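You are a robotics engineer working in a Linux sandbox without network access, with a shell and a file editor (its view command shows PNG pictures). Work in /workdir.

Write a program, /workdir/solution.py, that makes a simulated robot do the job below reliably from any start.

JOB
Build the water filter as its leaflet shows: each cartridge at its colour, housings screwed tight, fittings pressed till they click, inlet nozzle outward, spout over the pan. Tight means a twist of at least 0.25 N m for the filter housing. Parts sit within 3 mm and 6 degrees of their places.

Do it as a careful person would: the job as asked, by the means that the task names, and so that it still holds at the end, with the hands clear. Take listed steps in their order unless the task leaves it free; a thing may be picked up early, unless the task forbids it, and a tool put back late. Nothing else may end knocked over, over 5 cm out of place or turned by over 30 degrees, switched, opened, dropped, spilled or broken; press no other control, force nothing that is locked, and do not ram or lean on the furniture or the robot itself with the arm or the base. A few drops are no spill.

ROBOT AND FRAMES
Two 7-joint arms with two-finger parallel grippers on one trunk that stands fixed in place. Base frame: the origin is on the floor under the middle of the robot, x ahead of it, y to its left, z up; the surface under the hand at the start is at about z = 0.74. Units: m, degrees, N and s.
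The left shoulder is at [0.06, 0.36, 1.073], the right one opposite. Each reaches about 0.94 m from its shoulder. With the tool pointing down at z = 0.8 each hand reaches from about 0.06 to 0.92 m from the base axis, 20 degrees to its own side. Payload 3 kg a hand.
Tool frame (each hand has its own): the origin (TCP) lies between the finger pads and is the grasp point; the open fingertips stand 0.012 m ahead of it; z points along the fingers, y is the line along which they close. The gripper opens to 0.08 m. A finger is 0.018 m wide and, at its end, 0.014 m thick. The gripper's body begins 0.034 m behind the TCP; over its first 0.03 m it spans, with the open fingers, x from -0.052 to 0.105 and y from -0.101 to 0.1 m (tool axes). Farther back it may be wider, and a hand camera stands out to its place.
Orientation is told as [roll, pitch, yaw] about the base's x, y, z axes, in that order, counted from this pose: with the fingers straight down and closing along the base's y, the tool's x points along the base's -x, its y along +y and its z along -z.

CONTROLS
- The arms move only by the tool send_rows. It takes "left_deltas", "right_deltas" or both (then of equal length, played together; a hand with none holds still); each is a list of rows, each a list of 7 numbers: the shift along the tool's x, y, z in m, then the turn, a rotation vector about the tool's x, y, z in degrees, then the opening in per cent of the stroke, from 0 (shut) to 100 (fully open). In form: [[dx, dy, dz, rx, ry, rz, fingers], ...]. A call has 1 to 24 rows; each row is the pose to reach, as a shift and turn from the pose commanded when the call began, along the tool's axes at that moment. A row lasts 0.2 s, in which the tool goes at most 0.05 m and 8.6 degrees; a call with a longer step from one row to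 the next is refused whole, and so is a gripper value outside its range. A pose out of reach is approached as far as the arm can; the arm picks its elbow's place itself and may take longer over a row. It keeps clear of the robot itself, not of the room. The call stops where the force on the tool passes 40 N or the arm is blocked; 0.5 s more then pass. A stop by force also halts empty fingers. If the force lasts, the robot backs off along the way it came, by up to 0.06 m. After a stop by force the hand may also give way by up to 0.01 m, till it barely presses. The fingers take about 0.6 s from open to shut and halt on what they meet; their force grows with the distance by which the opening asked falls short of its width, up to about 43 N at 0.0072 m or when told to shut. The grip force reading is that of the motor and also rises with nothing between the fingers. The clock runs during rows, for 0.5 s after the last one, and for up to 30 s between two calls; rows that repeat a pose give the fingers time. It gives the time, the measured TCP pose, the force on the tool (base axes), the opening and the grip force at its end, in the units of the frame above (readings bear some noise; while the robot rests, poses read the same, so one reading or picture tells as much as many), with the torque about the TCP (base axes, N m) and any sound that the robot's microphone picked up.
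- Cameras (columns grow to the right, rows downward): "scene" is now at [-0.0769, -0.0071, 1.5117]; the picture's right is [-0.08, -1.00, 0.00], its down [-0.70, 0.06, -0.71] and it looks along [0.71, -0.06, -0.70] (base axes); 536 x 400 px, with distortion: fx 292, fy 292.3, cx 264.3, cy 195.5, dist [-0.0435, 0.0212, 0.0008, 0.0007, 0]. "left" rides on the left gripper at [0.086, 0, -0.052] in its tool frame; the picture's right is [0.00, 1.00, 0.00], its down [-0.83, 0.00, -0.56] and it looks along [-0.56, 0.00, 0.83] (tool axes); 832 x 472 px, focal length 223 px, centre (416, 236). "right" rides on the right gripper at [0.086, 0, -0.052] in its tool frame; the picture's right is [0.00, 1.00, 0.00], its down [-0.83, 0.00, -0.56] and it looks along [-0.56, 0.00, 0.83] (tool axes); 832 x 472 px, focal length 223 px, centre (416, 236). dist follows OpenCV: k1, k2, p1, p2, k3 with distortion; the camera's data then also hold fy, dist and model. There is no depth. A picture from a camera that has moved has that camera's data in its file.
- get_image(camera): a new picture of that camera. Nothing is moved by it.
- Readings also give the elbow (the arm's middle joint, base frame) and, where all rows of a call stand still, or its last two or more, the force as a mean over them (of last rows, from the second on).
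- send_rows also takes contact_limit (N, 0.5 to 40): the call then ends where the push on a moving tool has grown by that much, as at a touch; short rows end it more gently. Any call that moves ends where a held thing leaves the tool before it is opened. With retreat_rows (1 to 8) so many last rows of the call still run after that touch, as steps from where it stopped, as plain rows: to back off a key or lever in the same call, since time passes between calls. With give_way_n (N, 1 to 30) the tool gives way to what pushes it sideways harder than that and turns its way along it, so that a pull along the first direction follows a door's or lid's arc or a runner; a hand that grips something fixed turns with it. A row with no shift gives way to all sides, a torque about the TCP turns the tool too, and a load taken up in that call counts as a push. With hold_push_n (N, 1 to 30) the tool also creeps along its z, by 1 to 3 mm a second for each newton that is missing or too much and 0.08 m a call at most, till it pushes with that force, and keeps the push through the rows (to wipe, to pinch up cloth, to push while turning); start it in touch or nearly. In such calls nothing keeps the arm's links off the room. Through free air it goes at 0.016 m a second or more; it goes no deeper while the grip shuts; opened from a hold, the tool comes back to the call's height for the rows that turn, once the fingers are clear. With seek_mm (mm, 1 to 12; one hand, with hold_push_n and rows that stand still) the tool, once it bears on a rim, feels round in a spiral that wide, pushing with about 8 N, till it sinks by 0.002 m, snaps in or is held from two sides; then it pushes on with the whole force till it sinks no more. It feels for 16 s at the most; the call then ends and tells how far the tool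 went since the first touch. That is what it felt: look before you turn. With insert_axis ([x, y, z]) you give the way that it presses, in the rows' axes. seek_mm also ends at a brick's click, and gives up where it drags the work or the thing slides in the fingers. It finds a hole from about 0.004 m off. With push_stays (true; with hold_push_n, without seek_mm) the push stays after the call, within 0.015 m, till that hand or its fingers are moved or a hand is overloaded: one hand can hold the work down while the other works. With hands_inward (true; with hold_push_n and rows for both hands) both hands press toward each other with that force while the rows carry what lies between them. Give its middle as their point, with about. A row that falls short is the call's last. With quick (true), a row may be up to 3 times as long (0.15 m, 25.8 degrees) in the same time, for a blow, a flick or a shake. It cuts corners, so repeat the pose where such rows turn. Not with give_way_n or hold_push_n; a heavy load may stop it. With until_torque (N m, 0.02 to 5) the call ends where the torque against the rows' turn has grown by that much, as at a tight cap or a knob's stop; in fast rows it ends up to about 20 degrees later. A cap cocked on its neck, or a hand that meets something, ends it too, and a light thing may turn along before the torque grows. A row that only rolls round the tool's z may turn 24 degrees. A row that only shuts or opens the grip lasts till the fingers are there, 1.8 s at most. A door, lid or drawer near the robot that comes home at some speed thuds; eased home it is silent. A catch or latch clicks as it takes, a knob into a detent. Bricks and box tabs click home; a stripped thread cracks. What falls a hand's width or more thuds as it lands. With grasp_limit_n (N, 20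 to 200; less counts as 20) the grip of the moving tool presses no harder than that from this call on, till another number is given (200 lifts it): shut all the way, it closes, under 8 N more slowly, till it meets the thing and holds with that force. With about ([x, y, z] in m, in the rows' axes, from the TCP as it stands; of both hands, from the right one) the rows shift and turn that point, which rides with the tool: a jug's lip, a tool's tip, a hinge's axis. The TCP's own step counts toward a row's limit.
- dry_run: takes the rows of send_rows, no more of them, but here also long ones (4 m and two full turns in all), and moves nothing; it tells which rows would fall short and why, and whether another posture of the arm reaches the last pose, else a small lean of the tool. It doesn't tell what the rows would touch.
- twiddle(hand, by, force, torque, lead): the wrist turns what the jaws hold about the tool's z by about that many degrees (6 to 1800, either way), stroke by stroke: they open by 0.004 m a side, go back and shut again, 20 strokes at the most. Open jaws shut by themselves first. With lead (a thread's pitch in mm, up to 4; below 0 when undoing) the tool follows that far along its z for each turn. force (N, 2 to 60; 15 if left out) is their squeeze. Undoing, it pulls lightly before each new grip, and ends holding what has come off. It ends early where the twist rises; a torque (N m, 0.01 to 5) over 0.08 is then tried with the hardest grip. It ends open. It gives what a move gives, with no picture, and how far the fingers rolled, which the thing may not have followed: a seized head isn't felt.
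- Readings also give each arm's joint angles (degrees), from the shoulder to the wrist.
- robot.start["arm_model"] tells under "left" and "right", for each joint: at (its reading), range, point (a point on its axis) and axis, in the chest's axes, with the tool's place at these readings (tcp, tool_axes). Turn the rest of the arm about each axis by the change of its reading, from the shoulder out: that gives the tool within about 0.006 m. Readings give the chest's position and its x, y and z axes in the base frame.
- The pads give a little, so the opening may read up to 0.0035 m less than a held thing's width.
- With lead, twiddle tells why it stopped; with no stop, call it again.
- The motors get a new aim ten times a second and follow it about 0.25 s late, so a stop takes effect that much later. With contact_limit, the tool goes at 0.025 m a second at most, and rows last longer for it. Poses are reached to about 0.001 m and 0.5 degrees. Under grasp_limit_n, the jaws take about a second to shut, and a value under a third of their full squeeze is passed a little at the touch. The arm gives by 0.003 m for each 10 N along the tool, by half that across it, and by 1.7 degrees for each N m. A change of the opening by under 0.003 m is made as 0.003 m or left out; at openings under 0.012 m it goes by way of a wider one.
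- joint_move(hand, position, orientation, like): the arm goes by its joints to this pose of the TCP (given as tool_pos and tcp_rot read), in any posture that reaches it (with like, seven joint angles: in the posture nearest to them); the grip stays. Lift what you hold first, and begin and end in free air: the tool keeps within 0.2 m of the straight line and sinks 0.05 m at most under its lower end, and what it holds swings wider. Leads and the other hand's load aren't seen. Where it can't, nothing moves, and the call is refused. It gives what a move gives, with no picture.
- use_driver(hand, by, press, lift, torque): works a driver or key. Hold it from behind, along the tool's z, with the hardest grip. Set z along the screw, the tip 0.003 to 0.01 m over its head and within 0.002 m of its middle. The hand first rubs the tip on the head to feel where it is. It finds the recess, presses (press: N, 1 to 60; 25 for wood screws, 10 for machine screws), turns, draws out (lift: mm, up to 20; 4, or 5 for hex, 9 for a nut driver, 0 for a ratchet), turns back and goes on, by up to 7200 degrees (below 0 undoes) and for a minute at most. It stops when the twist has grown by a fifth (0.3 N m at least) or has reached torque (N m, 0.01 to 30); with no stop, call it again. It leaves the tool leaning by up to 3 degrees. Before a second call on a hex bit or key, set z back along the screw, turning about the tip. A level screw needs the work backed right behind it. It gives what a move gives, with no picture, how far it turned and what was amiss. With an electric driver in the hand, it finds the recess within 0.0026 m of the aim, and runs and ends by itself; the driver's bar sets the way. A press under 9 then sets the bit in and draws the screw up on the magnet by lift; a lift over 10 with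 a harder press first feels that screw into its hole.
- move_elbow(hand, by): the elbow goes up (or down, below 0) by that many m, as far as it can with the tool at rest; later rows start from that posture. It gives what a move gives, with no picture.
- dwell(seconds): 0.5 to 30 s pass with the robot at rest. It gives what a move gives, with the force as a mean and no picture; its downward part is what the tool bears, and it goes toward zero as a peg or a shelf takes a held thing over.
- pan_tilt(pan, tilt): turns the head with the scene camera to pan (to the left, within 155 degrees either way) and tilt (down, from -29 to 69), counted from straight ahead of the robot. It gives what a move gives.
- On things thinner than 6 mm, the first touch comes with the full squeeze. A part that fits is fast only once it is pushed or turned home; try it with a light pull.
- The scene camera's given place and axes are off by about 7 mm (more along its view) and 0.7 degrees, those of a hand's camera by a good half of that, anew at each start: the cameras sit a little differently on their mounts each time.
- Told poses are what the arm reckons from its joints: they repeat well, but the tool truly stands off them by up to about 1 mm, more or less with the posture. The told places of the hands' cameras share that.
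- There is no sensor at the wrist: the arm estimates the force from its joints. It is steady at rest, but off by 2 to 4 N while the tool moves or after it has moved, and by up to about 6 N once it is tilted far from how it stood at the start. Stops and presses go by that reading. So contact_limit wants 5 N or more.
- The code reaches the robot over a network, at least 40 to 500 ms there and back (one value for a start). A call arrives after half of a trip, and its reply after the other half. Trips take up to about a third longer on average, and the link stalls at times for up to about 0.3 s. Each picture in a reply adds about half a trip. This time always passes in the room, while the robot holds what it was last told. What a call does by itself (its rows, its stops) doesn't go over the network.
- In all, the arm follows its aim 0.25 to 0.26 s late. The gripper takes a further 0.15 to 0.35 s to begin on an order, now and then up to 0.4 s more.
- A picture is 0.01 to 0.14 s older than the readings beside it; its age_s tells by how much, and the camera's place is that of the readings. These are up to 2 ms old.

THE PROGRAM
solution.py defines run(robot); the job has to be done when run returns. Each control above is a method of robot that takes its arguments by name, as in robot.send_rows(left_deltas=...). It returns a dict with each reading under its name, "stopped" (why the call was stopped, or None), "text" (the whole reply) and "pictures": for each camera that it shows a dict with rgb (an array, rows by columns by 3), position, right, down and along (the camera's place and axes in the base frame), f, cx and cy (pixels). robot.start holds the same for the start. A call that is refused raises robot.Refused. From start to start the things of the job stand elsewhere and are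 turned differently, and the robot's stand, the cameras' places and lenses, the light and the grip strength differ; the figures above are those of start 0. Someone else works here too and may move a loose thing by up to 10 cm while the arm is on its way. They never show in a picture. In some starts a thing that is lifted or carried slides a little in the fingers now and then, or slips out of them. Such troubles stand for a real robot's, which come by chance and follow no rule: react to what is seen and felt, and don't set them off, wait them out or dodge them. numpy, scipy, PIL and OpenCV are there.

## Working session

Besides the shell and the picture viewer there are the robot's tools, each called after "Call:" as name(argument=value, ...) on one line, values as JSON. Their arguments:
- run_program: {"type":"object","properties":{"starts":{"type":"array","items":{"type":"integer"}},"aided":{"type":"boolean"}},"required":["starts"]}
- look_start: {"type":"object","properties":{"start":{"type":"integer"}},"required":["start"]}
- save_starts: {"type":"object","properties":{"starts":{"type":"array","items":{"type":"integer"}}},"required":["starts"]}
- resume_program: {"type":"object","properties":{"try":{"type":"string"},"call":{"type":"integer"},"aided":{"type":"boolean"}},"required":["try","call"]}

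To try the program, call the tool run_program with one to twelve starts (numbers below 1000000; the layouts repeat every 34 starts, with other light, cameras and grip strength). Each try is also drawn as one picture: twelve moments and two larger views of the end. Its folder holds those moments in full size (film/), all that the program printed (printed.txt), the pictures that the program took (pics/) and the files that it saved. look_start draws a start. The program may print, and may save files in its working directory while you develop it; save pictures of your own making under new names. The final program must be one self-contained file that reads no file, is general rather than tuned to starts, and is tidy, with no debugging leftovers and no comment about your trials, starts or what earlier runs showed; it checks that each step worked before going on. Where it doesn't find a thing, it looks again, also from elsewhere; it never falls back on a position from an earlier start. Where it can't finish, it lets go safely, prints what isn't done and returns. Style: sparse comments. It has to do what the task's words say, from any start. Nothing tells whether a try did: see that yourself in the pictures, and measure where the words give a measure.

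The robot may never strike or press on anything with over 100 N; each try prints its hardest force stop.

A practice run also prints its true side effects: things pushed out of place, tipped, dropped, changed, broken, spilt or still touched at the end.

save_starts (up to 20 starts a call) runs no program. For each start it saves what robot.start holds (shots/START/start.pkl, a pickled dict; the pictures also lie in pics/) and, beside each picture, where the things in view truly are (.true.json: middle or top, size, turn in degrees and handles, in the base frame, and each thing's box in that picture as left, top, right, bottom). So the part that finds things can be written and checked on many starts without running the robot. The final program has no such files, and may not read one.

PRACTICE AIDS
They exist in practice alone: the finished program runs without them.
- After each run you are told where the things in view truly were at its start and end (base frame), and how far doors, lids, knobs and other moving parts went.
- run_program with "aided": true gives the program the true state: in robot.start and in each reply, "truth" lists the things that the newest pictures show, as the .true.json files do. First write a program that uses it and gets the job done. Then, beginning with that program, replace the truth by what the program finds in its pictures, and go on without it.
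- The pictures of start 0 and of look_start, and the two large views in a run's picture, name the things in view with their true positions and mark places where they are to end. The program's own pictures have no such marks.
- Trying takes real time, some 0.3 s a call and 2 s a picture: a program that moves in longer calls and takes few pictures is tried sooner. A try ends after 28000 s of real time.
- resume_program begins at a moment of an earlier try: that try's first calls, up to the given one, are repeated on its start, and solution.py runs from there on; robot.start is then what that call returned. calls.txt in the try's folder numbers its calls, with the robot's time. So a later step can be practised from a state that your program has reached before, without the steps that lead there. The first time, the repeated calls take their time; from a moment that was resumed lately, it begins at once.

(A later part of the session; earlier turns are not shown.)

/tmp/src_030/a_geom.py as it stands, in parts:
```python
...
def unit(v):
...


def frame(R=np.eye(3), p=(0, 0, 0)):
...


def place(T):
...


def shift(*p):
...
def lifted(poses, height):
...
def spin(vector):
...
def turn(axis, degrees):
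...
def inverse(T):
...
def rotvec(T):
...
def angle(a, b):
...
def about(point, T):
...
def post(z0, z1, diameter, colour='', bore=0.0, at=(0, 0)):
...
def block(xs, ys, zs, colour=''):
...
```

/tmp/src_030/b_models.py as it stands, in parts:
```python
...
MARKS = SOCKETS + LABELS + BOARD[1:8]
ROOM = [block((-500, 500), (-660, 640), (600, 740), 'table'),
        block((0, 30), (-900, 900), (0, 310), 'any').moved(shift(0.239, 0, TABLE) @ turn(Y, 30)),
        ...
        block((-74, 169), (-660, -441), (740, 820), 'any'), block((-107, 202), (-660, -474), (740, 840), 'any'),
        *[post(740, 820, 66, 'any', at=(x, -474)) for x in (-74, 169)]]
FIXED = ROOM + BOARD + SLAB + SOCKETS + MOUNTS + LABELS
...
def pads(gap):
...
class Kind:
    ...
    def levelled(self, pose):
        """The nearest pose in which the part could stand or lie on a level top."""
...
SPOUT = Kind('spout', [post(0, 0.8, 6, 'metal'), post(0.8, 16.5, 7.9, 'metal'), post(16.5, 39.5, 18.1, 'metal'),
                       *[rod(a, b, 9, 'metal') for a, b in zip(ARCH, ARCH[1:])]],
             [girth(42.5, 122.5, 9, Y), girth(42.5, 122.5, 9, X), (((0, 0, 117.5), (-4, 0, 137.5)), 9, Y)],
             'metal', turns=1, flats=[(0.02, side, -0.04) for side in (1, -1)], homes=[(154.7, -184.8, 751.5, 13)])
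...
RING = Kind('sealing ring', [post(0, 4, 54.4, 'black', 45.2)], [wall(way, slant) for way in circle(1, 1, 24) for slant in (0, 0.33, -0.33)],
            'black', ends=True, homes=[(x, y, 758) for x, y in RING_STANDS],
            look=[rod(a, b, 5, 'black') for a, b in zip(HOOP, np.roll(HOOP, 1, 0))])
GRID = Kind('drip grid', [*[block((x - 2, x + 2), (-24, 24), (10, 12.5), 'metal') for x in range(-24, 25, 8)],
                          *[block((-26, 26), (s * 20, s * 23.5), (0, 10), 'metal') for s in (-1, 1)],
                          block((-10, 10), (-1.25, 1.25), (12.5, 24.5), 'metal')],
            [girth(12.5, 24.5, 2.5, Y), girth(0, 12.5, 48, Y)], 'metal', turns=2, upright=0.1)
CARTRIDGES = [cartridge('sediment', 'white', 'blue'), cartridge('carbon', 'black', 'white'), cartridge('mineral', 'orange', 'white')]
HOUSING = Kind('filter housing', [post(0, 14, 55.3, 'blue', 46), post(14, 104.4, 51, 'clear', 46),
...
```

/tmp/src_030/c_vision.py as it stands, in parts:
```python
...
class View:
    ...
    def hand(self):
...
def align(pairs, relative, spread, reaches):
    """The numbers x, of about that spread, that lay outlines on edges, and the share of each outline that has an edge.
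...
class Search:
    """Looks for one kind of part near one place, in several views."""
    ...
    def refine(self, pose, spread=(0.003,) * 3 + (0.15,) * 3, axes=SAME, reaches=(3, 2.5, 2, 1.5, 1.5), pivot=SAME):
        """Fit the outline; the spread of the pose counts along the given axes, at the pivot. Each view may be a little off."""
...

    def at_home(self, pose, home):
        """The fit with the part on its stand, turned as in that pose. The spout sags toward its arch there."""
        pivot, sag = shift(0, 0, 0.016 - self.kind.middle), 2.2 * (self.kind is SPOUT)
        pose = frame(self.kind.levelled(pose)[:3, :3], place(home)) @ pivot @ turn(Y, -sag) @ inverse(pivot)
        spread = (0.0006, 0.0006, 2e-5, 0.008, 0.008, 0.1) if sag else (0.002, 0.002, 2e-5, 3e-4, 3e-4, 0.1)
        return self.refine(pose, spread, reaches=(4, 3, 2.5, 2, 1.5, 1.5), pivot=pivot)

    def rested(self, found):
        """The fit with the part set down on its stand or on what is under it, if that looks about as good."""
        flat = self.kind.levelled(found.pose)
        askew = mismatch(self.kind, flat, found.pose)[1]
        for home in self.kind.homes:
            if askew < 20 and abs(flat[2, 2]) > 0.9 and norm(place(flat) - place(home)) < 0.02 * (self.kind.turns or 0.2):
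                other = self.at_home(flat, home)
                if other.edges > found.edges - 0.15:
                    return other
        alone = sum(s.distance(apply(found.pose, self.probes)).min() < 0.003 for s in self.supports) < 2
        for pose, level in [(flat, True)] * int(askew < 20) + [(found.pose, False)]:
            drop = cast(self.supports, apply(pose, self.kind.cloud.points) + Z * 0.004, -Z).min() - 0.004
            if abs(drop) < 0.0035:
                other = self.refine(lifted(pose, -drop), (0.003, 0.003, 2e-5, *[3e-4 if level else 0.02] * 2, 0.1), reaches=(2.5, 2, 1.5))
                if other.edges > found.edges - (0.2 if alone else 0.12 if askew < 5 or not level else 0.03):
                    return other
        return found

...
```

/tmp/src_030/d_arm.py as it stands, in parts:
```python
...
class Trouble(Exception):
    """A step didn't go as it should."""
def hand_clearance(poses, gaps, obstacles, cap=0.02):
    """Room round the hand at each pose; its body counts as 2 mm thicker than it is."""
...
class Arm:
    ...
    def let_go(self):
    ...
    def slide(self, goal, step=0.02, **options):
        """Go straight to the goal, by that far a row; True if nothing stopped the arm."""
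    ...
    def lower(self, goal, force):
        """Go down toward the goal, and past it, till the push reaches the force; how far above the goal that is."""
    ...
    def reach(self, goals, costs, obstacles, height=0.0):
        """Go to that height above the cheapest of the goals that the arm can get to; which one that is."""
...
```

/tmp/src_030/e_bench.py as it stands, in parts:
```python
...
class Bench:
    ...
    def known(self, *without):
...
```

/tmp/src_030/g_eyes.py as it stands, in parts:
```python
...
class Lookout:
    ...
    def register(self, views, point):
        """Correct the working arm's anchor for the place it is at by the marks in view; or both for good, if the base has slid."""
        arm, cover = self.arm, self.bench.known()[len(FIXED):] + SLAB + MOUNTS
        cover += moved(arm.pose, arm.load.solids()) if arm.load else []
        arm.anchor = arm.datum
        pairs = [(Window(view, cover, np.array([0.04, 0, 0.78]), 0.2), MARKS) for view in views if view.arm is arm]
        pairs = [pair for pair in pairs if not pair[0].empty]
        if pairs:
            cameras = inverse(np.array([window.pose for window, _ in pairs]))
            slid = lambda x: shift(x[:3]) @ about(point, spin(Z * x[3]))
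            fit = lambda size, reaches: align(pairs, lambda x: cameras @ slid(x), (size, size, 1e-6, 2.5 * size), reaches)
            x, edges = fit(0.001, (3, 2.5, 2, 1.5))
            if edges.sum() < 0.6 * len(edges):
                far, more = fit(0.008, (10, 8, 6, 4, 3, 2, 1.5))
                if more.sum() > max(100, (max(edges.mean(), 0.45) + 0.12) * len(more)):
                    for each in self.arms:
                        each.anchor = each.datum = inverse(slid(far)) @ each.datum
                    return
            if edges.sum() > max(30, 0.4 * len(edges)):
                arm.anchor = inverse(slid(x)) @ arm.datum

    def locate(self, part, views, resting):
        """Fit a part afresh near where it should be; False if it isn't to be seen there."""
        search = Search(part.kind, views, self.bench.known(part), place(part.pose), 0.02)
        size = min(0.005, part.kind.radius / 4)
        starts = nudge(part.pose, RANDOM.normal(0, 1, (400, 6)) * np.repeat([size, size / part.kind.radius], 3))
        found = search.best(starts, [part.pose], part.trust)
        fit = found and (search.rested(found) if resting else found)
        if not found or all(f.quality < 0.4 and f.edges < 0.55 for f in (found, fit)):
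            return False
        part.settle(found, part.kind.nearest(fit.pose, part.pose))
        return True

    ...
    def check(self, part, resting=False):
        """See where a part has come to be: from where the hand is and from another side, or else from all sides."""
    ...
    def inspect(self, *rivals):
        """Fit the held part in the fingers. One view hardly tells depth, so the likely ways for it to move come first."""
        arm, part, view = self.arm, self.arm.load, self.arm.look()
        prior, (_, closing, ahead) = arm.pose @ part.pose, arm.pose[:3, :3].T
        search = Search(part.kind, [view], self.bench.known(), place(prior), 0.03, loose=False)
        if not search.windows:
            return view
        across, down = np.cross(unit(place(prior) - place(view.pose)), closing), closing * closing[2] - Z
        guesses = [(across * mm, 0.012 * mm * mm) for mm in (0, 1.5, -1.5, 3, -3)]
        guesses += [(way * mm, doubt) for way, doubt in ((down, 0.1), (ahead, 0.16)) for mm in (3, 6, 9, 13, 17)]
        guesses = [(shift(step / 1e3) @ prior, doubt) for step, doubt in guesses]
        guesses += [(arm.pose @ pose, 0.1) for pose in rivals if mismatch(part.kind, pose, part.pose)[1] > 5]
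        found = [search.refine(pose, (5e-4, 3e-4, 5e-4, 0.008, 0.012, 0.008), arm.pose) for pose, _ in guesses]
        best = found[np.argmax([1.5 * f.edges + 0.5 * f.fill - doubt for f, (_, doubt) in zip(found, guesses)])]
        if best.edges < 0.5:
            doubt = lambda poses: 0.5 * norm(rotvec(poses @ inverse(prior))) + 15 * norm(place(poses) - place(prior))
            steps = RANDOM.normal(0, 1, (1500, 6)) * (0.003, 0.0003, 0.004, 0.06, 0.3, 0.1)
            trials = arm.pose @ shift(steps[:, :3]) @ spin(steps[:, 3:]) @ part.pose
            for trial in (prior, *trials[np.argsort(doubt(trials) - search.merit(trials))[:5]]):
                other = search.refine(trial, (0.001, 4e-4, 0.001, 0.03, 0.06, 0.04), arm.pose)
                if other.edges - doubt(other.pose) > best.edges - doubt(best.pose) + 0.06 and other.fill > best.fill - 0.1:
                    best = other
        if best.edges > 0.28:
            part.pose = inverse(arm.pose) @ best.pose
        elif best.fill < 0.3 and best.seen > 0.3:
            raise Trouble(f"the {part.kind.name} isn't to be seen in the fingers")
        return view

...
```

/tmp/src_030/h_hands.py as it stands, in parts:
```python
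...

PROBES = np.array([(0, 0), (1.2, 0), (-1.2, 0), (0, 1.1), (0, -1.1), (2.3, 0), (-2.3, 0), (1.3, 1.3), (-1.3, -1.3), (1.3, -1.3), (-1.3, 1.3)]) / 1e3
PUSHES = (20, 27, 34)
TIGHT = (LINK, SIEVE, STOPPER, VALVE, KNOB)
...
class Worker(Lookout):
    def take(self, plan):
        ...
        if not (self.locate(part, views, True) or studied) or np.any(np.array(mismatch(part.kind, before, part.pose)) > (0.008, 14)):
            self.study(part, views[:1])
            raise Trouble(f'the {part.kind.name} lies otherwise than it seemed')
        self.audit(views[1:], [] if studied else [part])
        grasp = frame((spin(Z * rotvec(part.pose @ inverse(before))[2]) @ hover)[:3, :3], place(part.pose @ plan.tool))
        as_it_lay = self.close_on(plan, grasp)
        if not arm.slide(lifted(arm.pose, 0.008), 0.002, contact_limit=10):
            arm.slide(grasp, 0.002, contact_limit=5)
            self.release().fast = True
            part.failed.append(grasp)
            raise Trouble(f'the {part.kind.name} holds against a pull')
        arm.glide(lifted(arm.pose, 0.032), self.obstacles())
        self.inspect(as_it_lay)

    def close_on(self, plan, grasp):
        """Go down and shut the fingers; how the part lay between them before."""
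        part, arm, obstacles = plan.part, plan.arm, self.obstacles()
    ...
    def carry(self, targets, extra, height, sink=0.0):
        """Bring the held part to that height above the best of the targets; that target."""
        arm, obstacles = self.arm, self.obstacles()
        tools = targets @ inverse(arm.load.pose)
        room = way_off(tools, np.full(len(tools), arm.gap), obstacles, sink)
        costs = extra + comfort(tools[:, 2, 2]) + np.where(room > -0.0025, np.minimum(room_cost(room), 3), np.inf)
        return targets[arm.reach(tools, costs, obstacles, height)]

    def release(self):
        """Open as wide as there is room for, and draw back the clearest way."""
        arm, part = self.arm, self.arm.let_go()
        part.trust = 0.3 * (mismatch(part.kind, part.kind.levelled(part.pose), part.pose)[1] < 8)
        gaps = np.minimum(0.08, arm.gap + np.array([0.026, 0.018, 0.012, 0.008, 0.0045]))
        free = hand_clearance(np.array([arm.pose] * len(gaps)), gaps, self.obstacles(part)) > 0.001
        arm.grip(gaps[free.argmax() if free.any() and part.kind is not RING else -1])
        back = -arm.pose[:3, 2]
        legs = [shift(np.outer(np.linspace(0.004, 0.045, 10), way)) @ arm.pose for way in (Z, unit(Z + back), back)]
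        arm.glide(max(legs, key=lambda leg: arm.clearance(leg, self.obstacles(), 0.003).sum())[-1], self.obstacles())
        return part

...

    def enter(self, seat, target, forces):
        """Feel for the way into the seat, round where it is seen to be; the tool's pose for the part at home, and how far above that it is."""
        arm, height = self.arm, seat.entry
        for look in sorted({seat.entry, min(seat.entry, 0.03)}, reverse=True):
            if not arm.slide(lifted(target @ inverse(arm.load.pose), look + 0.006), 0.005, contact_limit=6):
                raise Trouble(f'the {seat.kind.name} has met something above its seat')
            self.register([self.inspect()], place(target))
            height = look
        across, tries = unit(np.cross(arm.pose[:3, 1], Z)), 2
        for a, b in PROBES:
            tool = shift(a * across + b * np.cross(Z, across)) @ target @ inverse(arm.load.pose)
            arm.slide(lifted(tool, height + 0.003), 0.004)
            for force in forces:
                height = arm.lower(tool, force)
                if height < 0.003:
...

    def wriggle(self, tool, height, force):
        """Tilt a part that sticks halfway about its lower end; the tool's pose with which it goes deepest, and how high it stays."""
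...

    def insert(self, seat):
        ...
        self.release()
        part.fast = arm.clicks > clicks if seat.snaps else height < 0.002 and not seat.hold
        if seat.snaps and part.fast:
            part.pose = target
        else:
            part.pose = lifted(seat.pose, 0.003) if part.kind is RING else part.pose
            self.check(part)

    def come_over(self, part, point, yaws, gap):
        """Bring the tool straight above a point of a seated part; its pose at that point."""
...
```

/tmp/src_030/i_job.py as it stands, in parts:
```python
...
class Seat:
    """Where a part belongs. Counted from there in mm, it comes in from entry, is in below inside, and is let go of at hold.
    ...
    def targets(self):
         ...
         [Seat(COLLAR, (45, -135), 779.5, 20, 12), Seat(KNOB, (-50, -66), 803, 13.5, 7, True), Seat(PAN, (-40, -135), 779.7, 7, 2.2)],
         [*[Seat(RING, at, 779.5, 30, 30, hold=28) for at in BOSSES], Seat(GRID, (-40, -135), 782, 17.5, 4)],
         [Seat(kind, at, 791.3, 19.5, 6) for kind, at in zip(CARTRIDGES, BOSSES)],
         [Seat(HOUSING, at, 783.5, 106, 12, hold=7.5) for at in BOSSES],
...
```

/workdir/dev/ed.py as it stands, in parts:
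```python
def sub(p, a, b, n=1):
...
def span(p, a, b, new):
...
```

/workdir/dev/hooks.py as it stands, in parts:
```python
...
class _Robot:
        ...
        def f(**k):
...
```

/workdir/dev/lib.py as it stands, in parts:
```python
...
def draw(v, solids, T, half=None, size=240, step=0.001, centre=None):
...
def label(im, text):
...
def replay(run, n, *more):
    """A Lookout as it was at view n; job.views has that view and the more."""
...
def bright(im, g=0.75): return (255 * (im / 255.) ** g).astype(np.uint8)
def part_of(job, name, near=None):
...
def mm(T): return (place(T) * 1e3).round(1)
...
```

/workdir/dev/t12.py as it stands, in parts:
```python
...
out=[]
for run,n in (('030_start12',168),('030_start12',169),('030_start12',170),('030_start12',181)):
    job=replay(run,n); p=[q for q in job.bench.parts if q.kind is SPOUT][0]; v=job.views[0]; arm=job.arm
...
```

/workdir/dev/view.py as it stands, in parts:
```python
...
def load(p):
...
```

View /workdir/dev/o.png

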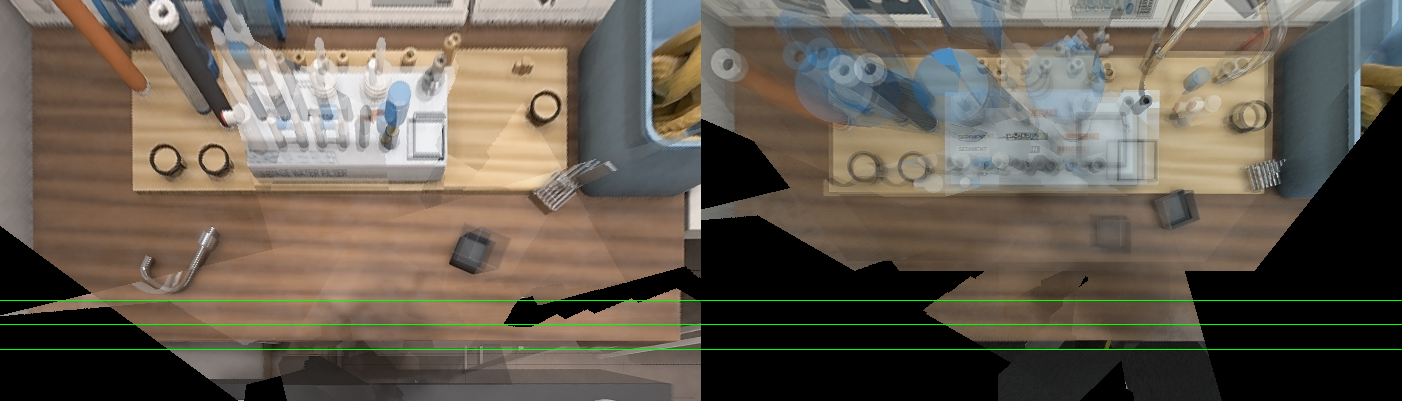

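```bash
cd /workdir; cat > /tmp/e2.py <<'E'
from ed import sub, span
sub('b_models.py', "ROOM = [block((-500, 500), (-660, 640), (600, 740), 'table'),", "ROOM = [block((-383, 500), (-660, 640), (600, 740), 'table'),")
sub('b_models.py', """        *[post(740, 820, 66, 'any', at=(x, -474)) for x in (-74, 169)]]""",
 """        *[post(740, 820, 66, 'any', at=(x, -474)) for x in (-74, 169)], block((-900, -383), (-900, 900), (600, 739), 'black')]""")
span('c_vision.py', "    def at_home(self, pose, home):", "    def rested(self, found):", '''    def at_home(self, pose, home):
        """The fit with the part on its stand, turned about as in that pose. The spout sags toward its arch there."""
        pose = frame(self.kind.levelled(pose)[:3, :3], place(home))
        if self.kind is not SPOUT:
            return self.refine(pose, (0.002, 0.002, 2e-5, 3e-4, 3e-4, 0.1), reaches=(4, 3, 2.5, 2, 1.5, 1.5))
        pivot = shift(0, 0, 0.016 - SPOUT.middle)
        starts = pose @ turn(Z, np.arange(-32, 33, 8)) @ pivot @ turn(Y, -2.2) @ inverse(pivot)
        fits = [self.refine(start, (6e-4, 6e-4, 2e-5, 0.012, 0.012, 0.1), reaches=(4, 3, 2, 1.5), pivot=pivot) for start in starts]
        return max(fits, key=lambda found: found.edges + found.fill / 4)

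''')
sub('c_vision.py', """            if abs(drop) < 0.0035:
                other = self.refine(lifted(pose, -drop), (0.003, 0.003, 2e-5, *[3e-4 if level else 0.02] * 2, 0.1), reaches=(2.5, 2, 1.5))
""", """            if -0.0035 < drop < (0.008 if level else 0.0035):
                spread = (0.003, 0.003, 2e-5, *[3e-4 if level else 0.02] * 2, 0.1)
                fits = [self.refine(shift(way * drop) @ pose, spread, reaches=(2.5, 2, 1.5)) for way in [-Z, sight][:1 + (drop > 0.002)]]
                other = max(fits, key=lambda fit: fit.edges)
""")
sub('c_vision.py', """        for pose, level in [(flat, True)] * int(askew < 20)""", """        sight = np.mean([unit(place(flat) - place(window.pose)) for window in self.windows], 0)
        sight = np.r_[sight[:2] / max(-sight[2], 0.5), -1]
        for pose, level in [(flat, True)] * int(askew < 20)""")
span('g_eyes.py', "            slid = lambda x: shift(x[:3]) @ about(point, spin(Z * x[3]))", "    def locate(self", '''            slid = lambda x: shift(x[:3]) @ about(point, spin(x[3:]))
            level = lambda x: inverse(slid(x * (1, 1, 0, 0, 0, 1)))
            fit = lambda size, reaches: align(pairs, lambda x: cameras @ slid(x), (size, size, 0.001, 0.003, 0.003, 2.5 * size), reaches)
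            x, edges = fit(0.001, (3, 2.5, 2, 1.5))
            if edges.sum() < 0.6 * len(edges):
                x, edges = max((x, edges), fit(0.0015, (4.5, 3, 2.5, 2, 1.5)), key=lambda found: found[1].sum())
            if edges.sum() < 0.6 * len(edges):
                far, more = fit(0.008, (10, 8, 6, 4, 3, 2, 1.5))
                if more.sum() > max(100, (max(edges.mean(), 0.45) + 0.12) * len(more)):
                    for each in self.arms:
                        each.anchor = each.datum = level(far) @ each.datum
                    return
            if edges.sum() > max(30, 0.4 * len(edges)):
                arm.anchor = level(x) @ arm.datum

''')
sub('g_eyes.py', """        best = found[np.argmax([1.5 * f.edges + 0.5 * f.fill - doubt for f, (_, doubt) in zip(found, guesses)])]
        if best.edges < 0.5:
""", """        # The spout mirrors what is round it, so its colours and edges count for little.
        weights = (0.6, 0) if part.kind is SPOUT else (1.5, 0.5)
        best = found[np.argmax([np.dot(weights, (f.edges, f.fill)) - doubt for f, (_, doubt) in zip(found, guesses)])]
        if best.edges < (0.45 if part.kind is SPOUT else 0.58):
""")
sub('h_hands.py', """PROBES = np.array([(0, 0), (1.2, 0), (-1.2, 0), (0, 1.1), (0, -1.1), (2.3, 0), (-2.3, 0), (1.3, 1.3), (-1.3, -1.3), (1.3, -1.3), (-1.3, 1.3)]) / 1e3
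""", """PROBES = np.array([(0, 0), (1.2, 0), (-1.2, 0), (0, 1.1), (0, -1.1), (2.3, 0), (-2.3, 0), *itertools.product((1.3, -1.3), repeat=2),
                   (3.5, 0), (-3.5, 0), (4.8, 0), (-4.8, 0)]) / 1e3
""")
sub('h_hands.py', """        return targets[arm.reach(tools, costs, obstacles, height)]
""", """        above = np.min([hand_clearance(lifted(tools, rise), arm.gap, obstacles, 0.01) for rise in (0.08, 0.1, 0.12)], 0)
        return targets[arm.reach(tools, costs + np.clip(1 - above / 0.01, 0, 1), obstacles, height)]
""")
sub('h_hands.py', '''    def release(self):
        """Open as wide as there is room for, and draw back the clearest way."""
        arm, part = self.arm, self.arm.let_go()
''', '''    def release(self, pose=None):
        """Open as wide as there is room for, and draw back the clearest way. The part's pose may be known better than by the hand."""
        arm, part = self.arm, self.arm.let_go()
        part.pose = part.pose if pose is None else pose
''')
span('h_hands.py', "    def enter(self, seat, target, forces):", "    def wriggle(self", '''    def sight(self, seat, target, height):
        """Hold the part that high above its seat, and see how it sits in the fingers and where the seat is."""
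        if not self.arm.slide(lifted(target @ inverse(self.arm.load.pose), height + 0.006), 0.005, contact_limit=6):
            raise Trouble(f'the {seat.kind.name} has met something above its seat')
        self.register([self.inspect()], place(target))

    def enter(self, seat, target, forces):
        """Feel for the way into the seat, round where it is seen to be; the tool's pose for the part at home, and how far above that it is."""
        arm, clicks, tries = self.arm, self.arm.clicks, 2
        if seat.entry > 0.03:
            self.sight(seat, target, seat.entry)
        for probes in (PROBES[:5], PROBES):
            height, across = min(seat.entry, 0.03), unit(np.cross(arm.pose[:3, 1], Z))
            self.sight(seat, target, height)
            for a, b in probes:
                tool = shift(a * across + b * np.cross(Z, across)) @ target @ inverse(arm.load.pose)
                arm.slide(lifted(tool, height + 0.003), 0.004)
                for force in forces:
                    height = arm.lower(tool, force)
                    # Held from the side, a part that is pushed hard on the rim turns between the pads.
                    if height < 0.003 or arm.clicks > clicks or force > 10 and height > seat.entry - 0.003 and tool[2, 2] > -0.85:
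                        break
                if height > seat.entry + 0.002:
                    raise Trouble(f'the {seat.kind.name} has met something above its seat')
                if tries and seat.kind in TIGHT and seat.inside <= height < seat.entry - 0.004 and arm.clicks == clicks:
                    (tool, height), tries = self.wriggle(tool, height, force), tries - 1
                if height < seat.inside or arm.clicks > clicks:
                    return tool, height
                arm.slide(lifted(arm.pose, 0.003), 0.004)
            arm.slide(lifted(arm.pose, max(min(seat.entry, 0.03) - height, 0)), 0.004)
        raise Trouble(f"the {seat.kind.name} doesn't go in")

''')
sub('h_hands.py', """        self.release()
        part.fast = arm.clicks > clicks if seat.snaps else height < 0.002 and not seat.hold
        if seat.snaps and part.fast:
            part.pose = target
        else:
            part.pose = lifted(seat.pose, 0.003) if part.kind is RING else part.pose
            self.check(part)
""", """        part.fast = arm.clicks > clicks if seat.snaps else height < 0.002 and not seat.hold
        if seat.snaps and part.fast:
            self.release(target)
        else:
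            self.release()
            part.pose = lifted(seat.pose, 0.003) if part.kind is RING else part.pose
            self.check(part, seat.pose[0, 3] > 0.1)
""")
sub('i_job.py', "Seat(GRID, (-40, -135), 782, 17.5, 4)", "Seat(GRID, (-40, -135), 782, 17.5, 7)")
sub('i_job.py', "[Seat(kind, at, 791.3, 19.5, 6)", "[Seat(kind, at, 791.3, 20.5, 9)")
E
dev/py /tmp/e2.py; sed -i 's/self.check(part, seat.pose\[0, 3\] > 0.1)/self.check(part, seat is SPOUT_STAND)/' src/h_hands.py
cat > dev/t18.py <<'E'
from lib import *
out=[]
for run,ns,name,near in (('030_start3',(172,173),'spout',(155,-185,830)),('030_start3',(174,175),'spout',(155,-185,830)),('030_start3',(276,277),'spout',(155,-185,830)),('030_start3',(278,279),'spout',(155,-185,830)),('030_start16',(154,155),'sediment',None)):
    job=replay(run,*ns); p=part_of(job,name,near); b=p.pose; t=time.time(); ok=job.locate(p,job.views,True)
    S=Search(p.kind,job.views,job.bench.known(p),place(p.pose),0.02); f=S.refine(p.pose,[1e-5]*6,reaches=(1.5,))
    print(ns,ok,mm(b),mm(p.pose),'yaw %.0f -> %.0f tilt %.1f e %.2f'%(np.degrees(np.arctan2(b[1,0],b[0,0])),np.degrees(np.arctan2(p.pose[1,0],p.pose[0,0])),angle(p.pose[:3,2],Z),f.edges),'%.1fs'%(time.time()-t))
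    out.append(np.vstack([label(bright(draw(v,p.kind.solids,p.pose,p.kind.radius*1.2,300,0.003)),f'v{v.n}') for v in job.views]))
cv2.imwrite('dev/o.png',np.hstack(out)[...,::-1])
for run,n in (('030_start4',14),('030_start12',168),('030_start3',177)):
    job=replay(run,n); p=job.arm.load; b=p.pose; job.inspect(); print(run,n,((place(p.pose)-place(b))*1e3).round(1),np.degrees(rotvec(p.pose@inverse(b))).round(1))
E
dev/py dev/t18.py
```

```text
(172, 173) True [ 155.1 -185.5  830.9] [ 157.7 -184.4  829.9] yaw -165 -> -176 tilt 2.6 e 0.53 2.2s
(174, 175) True [ 157.  -178.1  829.2] [ 156.4 -184.6  830. ] yaw -163 -> -166 tilt 1.6 e 0.56 2.0s
(276, 277) True [ 154.3 -186.2  829.5] [ 156.6 -185.7  830. ] yaw -180 -> -180 tilt 2.2 e 0.52 2.0s
(278, 279) True [ 157.1 -186.3  829.3] [ 157.  -185.5  829.9] yaw 180 -> 179 tilt 2.3 e 0.55 2.0s
(154, 155) True [ 39.4 296.9 796.5] [ 37.3 300.  796.5] yaw 61 -> 61 tilt 0.0 e 0.43 0.7s
030_start4 14 [ 0.4 -0.  -0.5] [-9.5 -0.3  3. ]
030_start12 168 [-0.   0.1 -0.1] [ 0.   0.3 -0.1]
030_start3 177 [-0.  -0.2 -0.1] [ 0.   0.3 -0.1]
```

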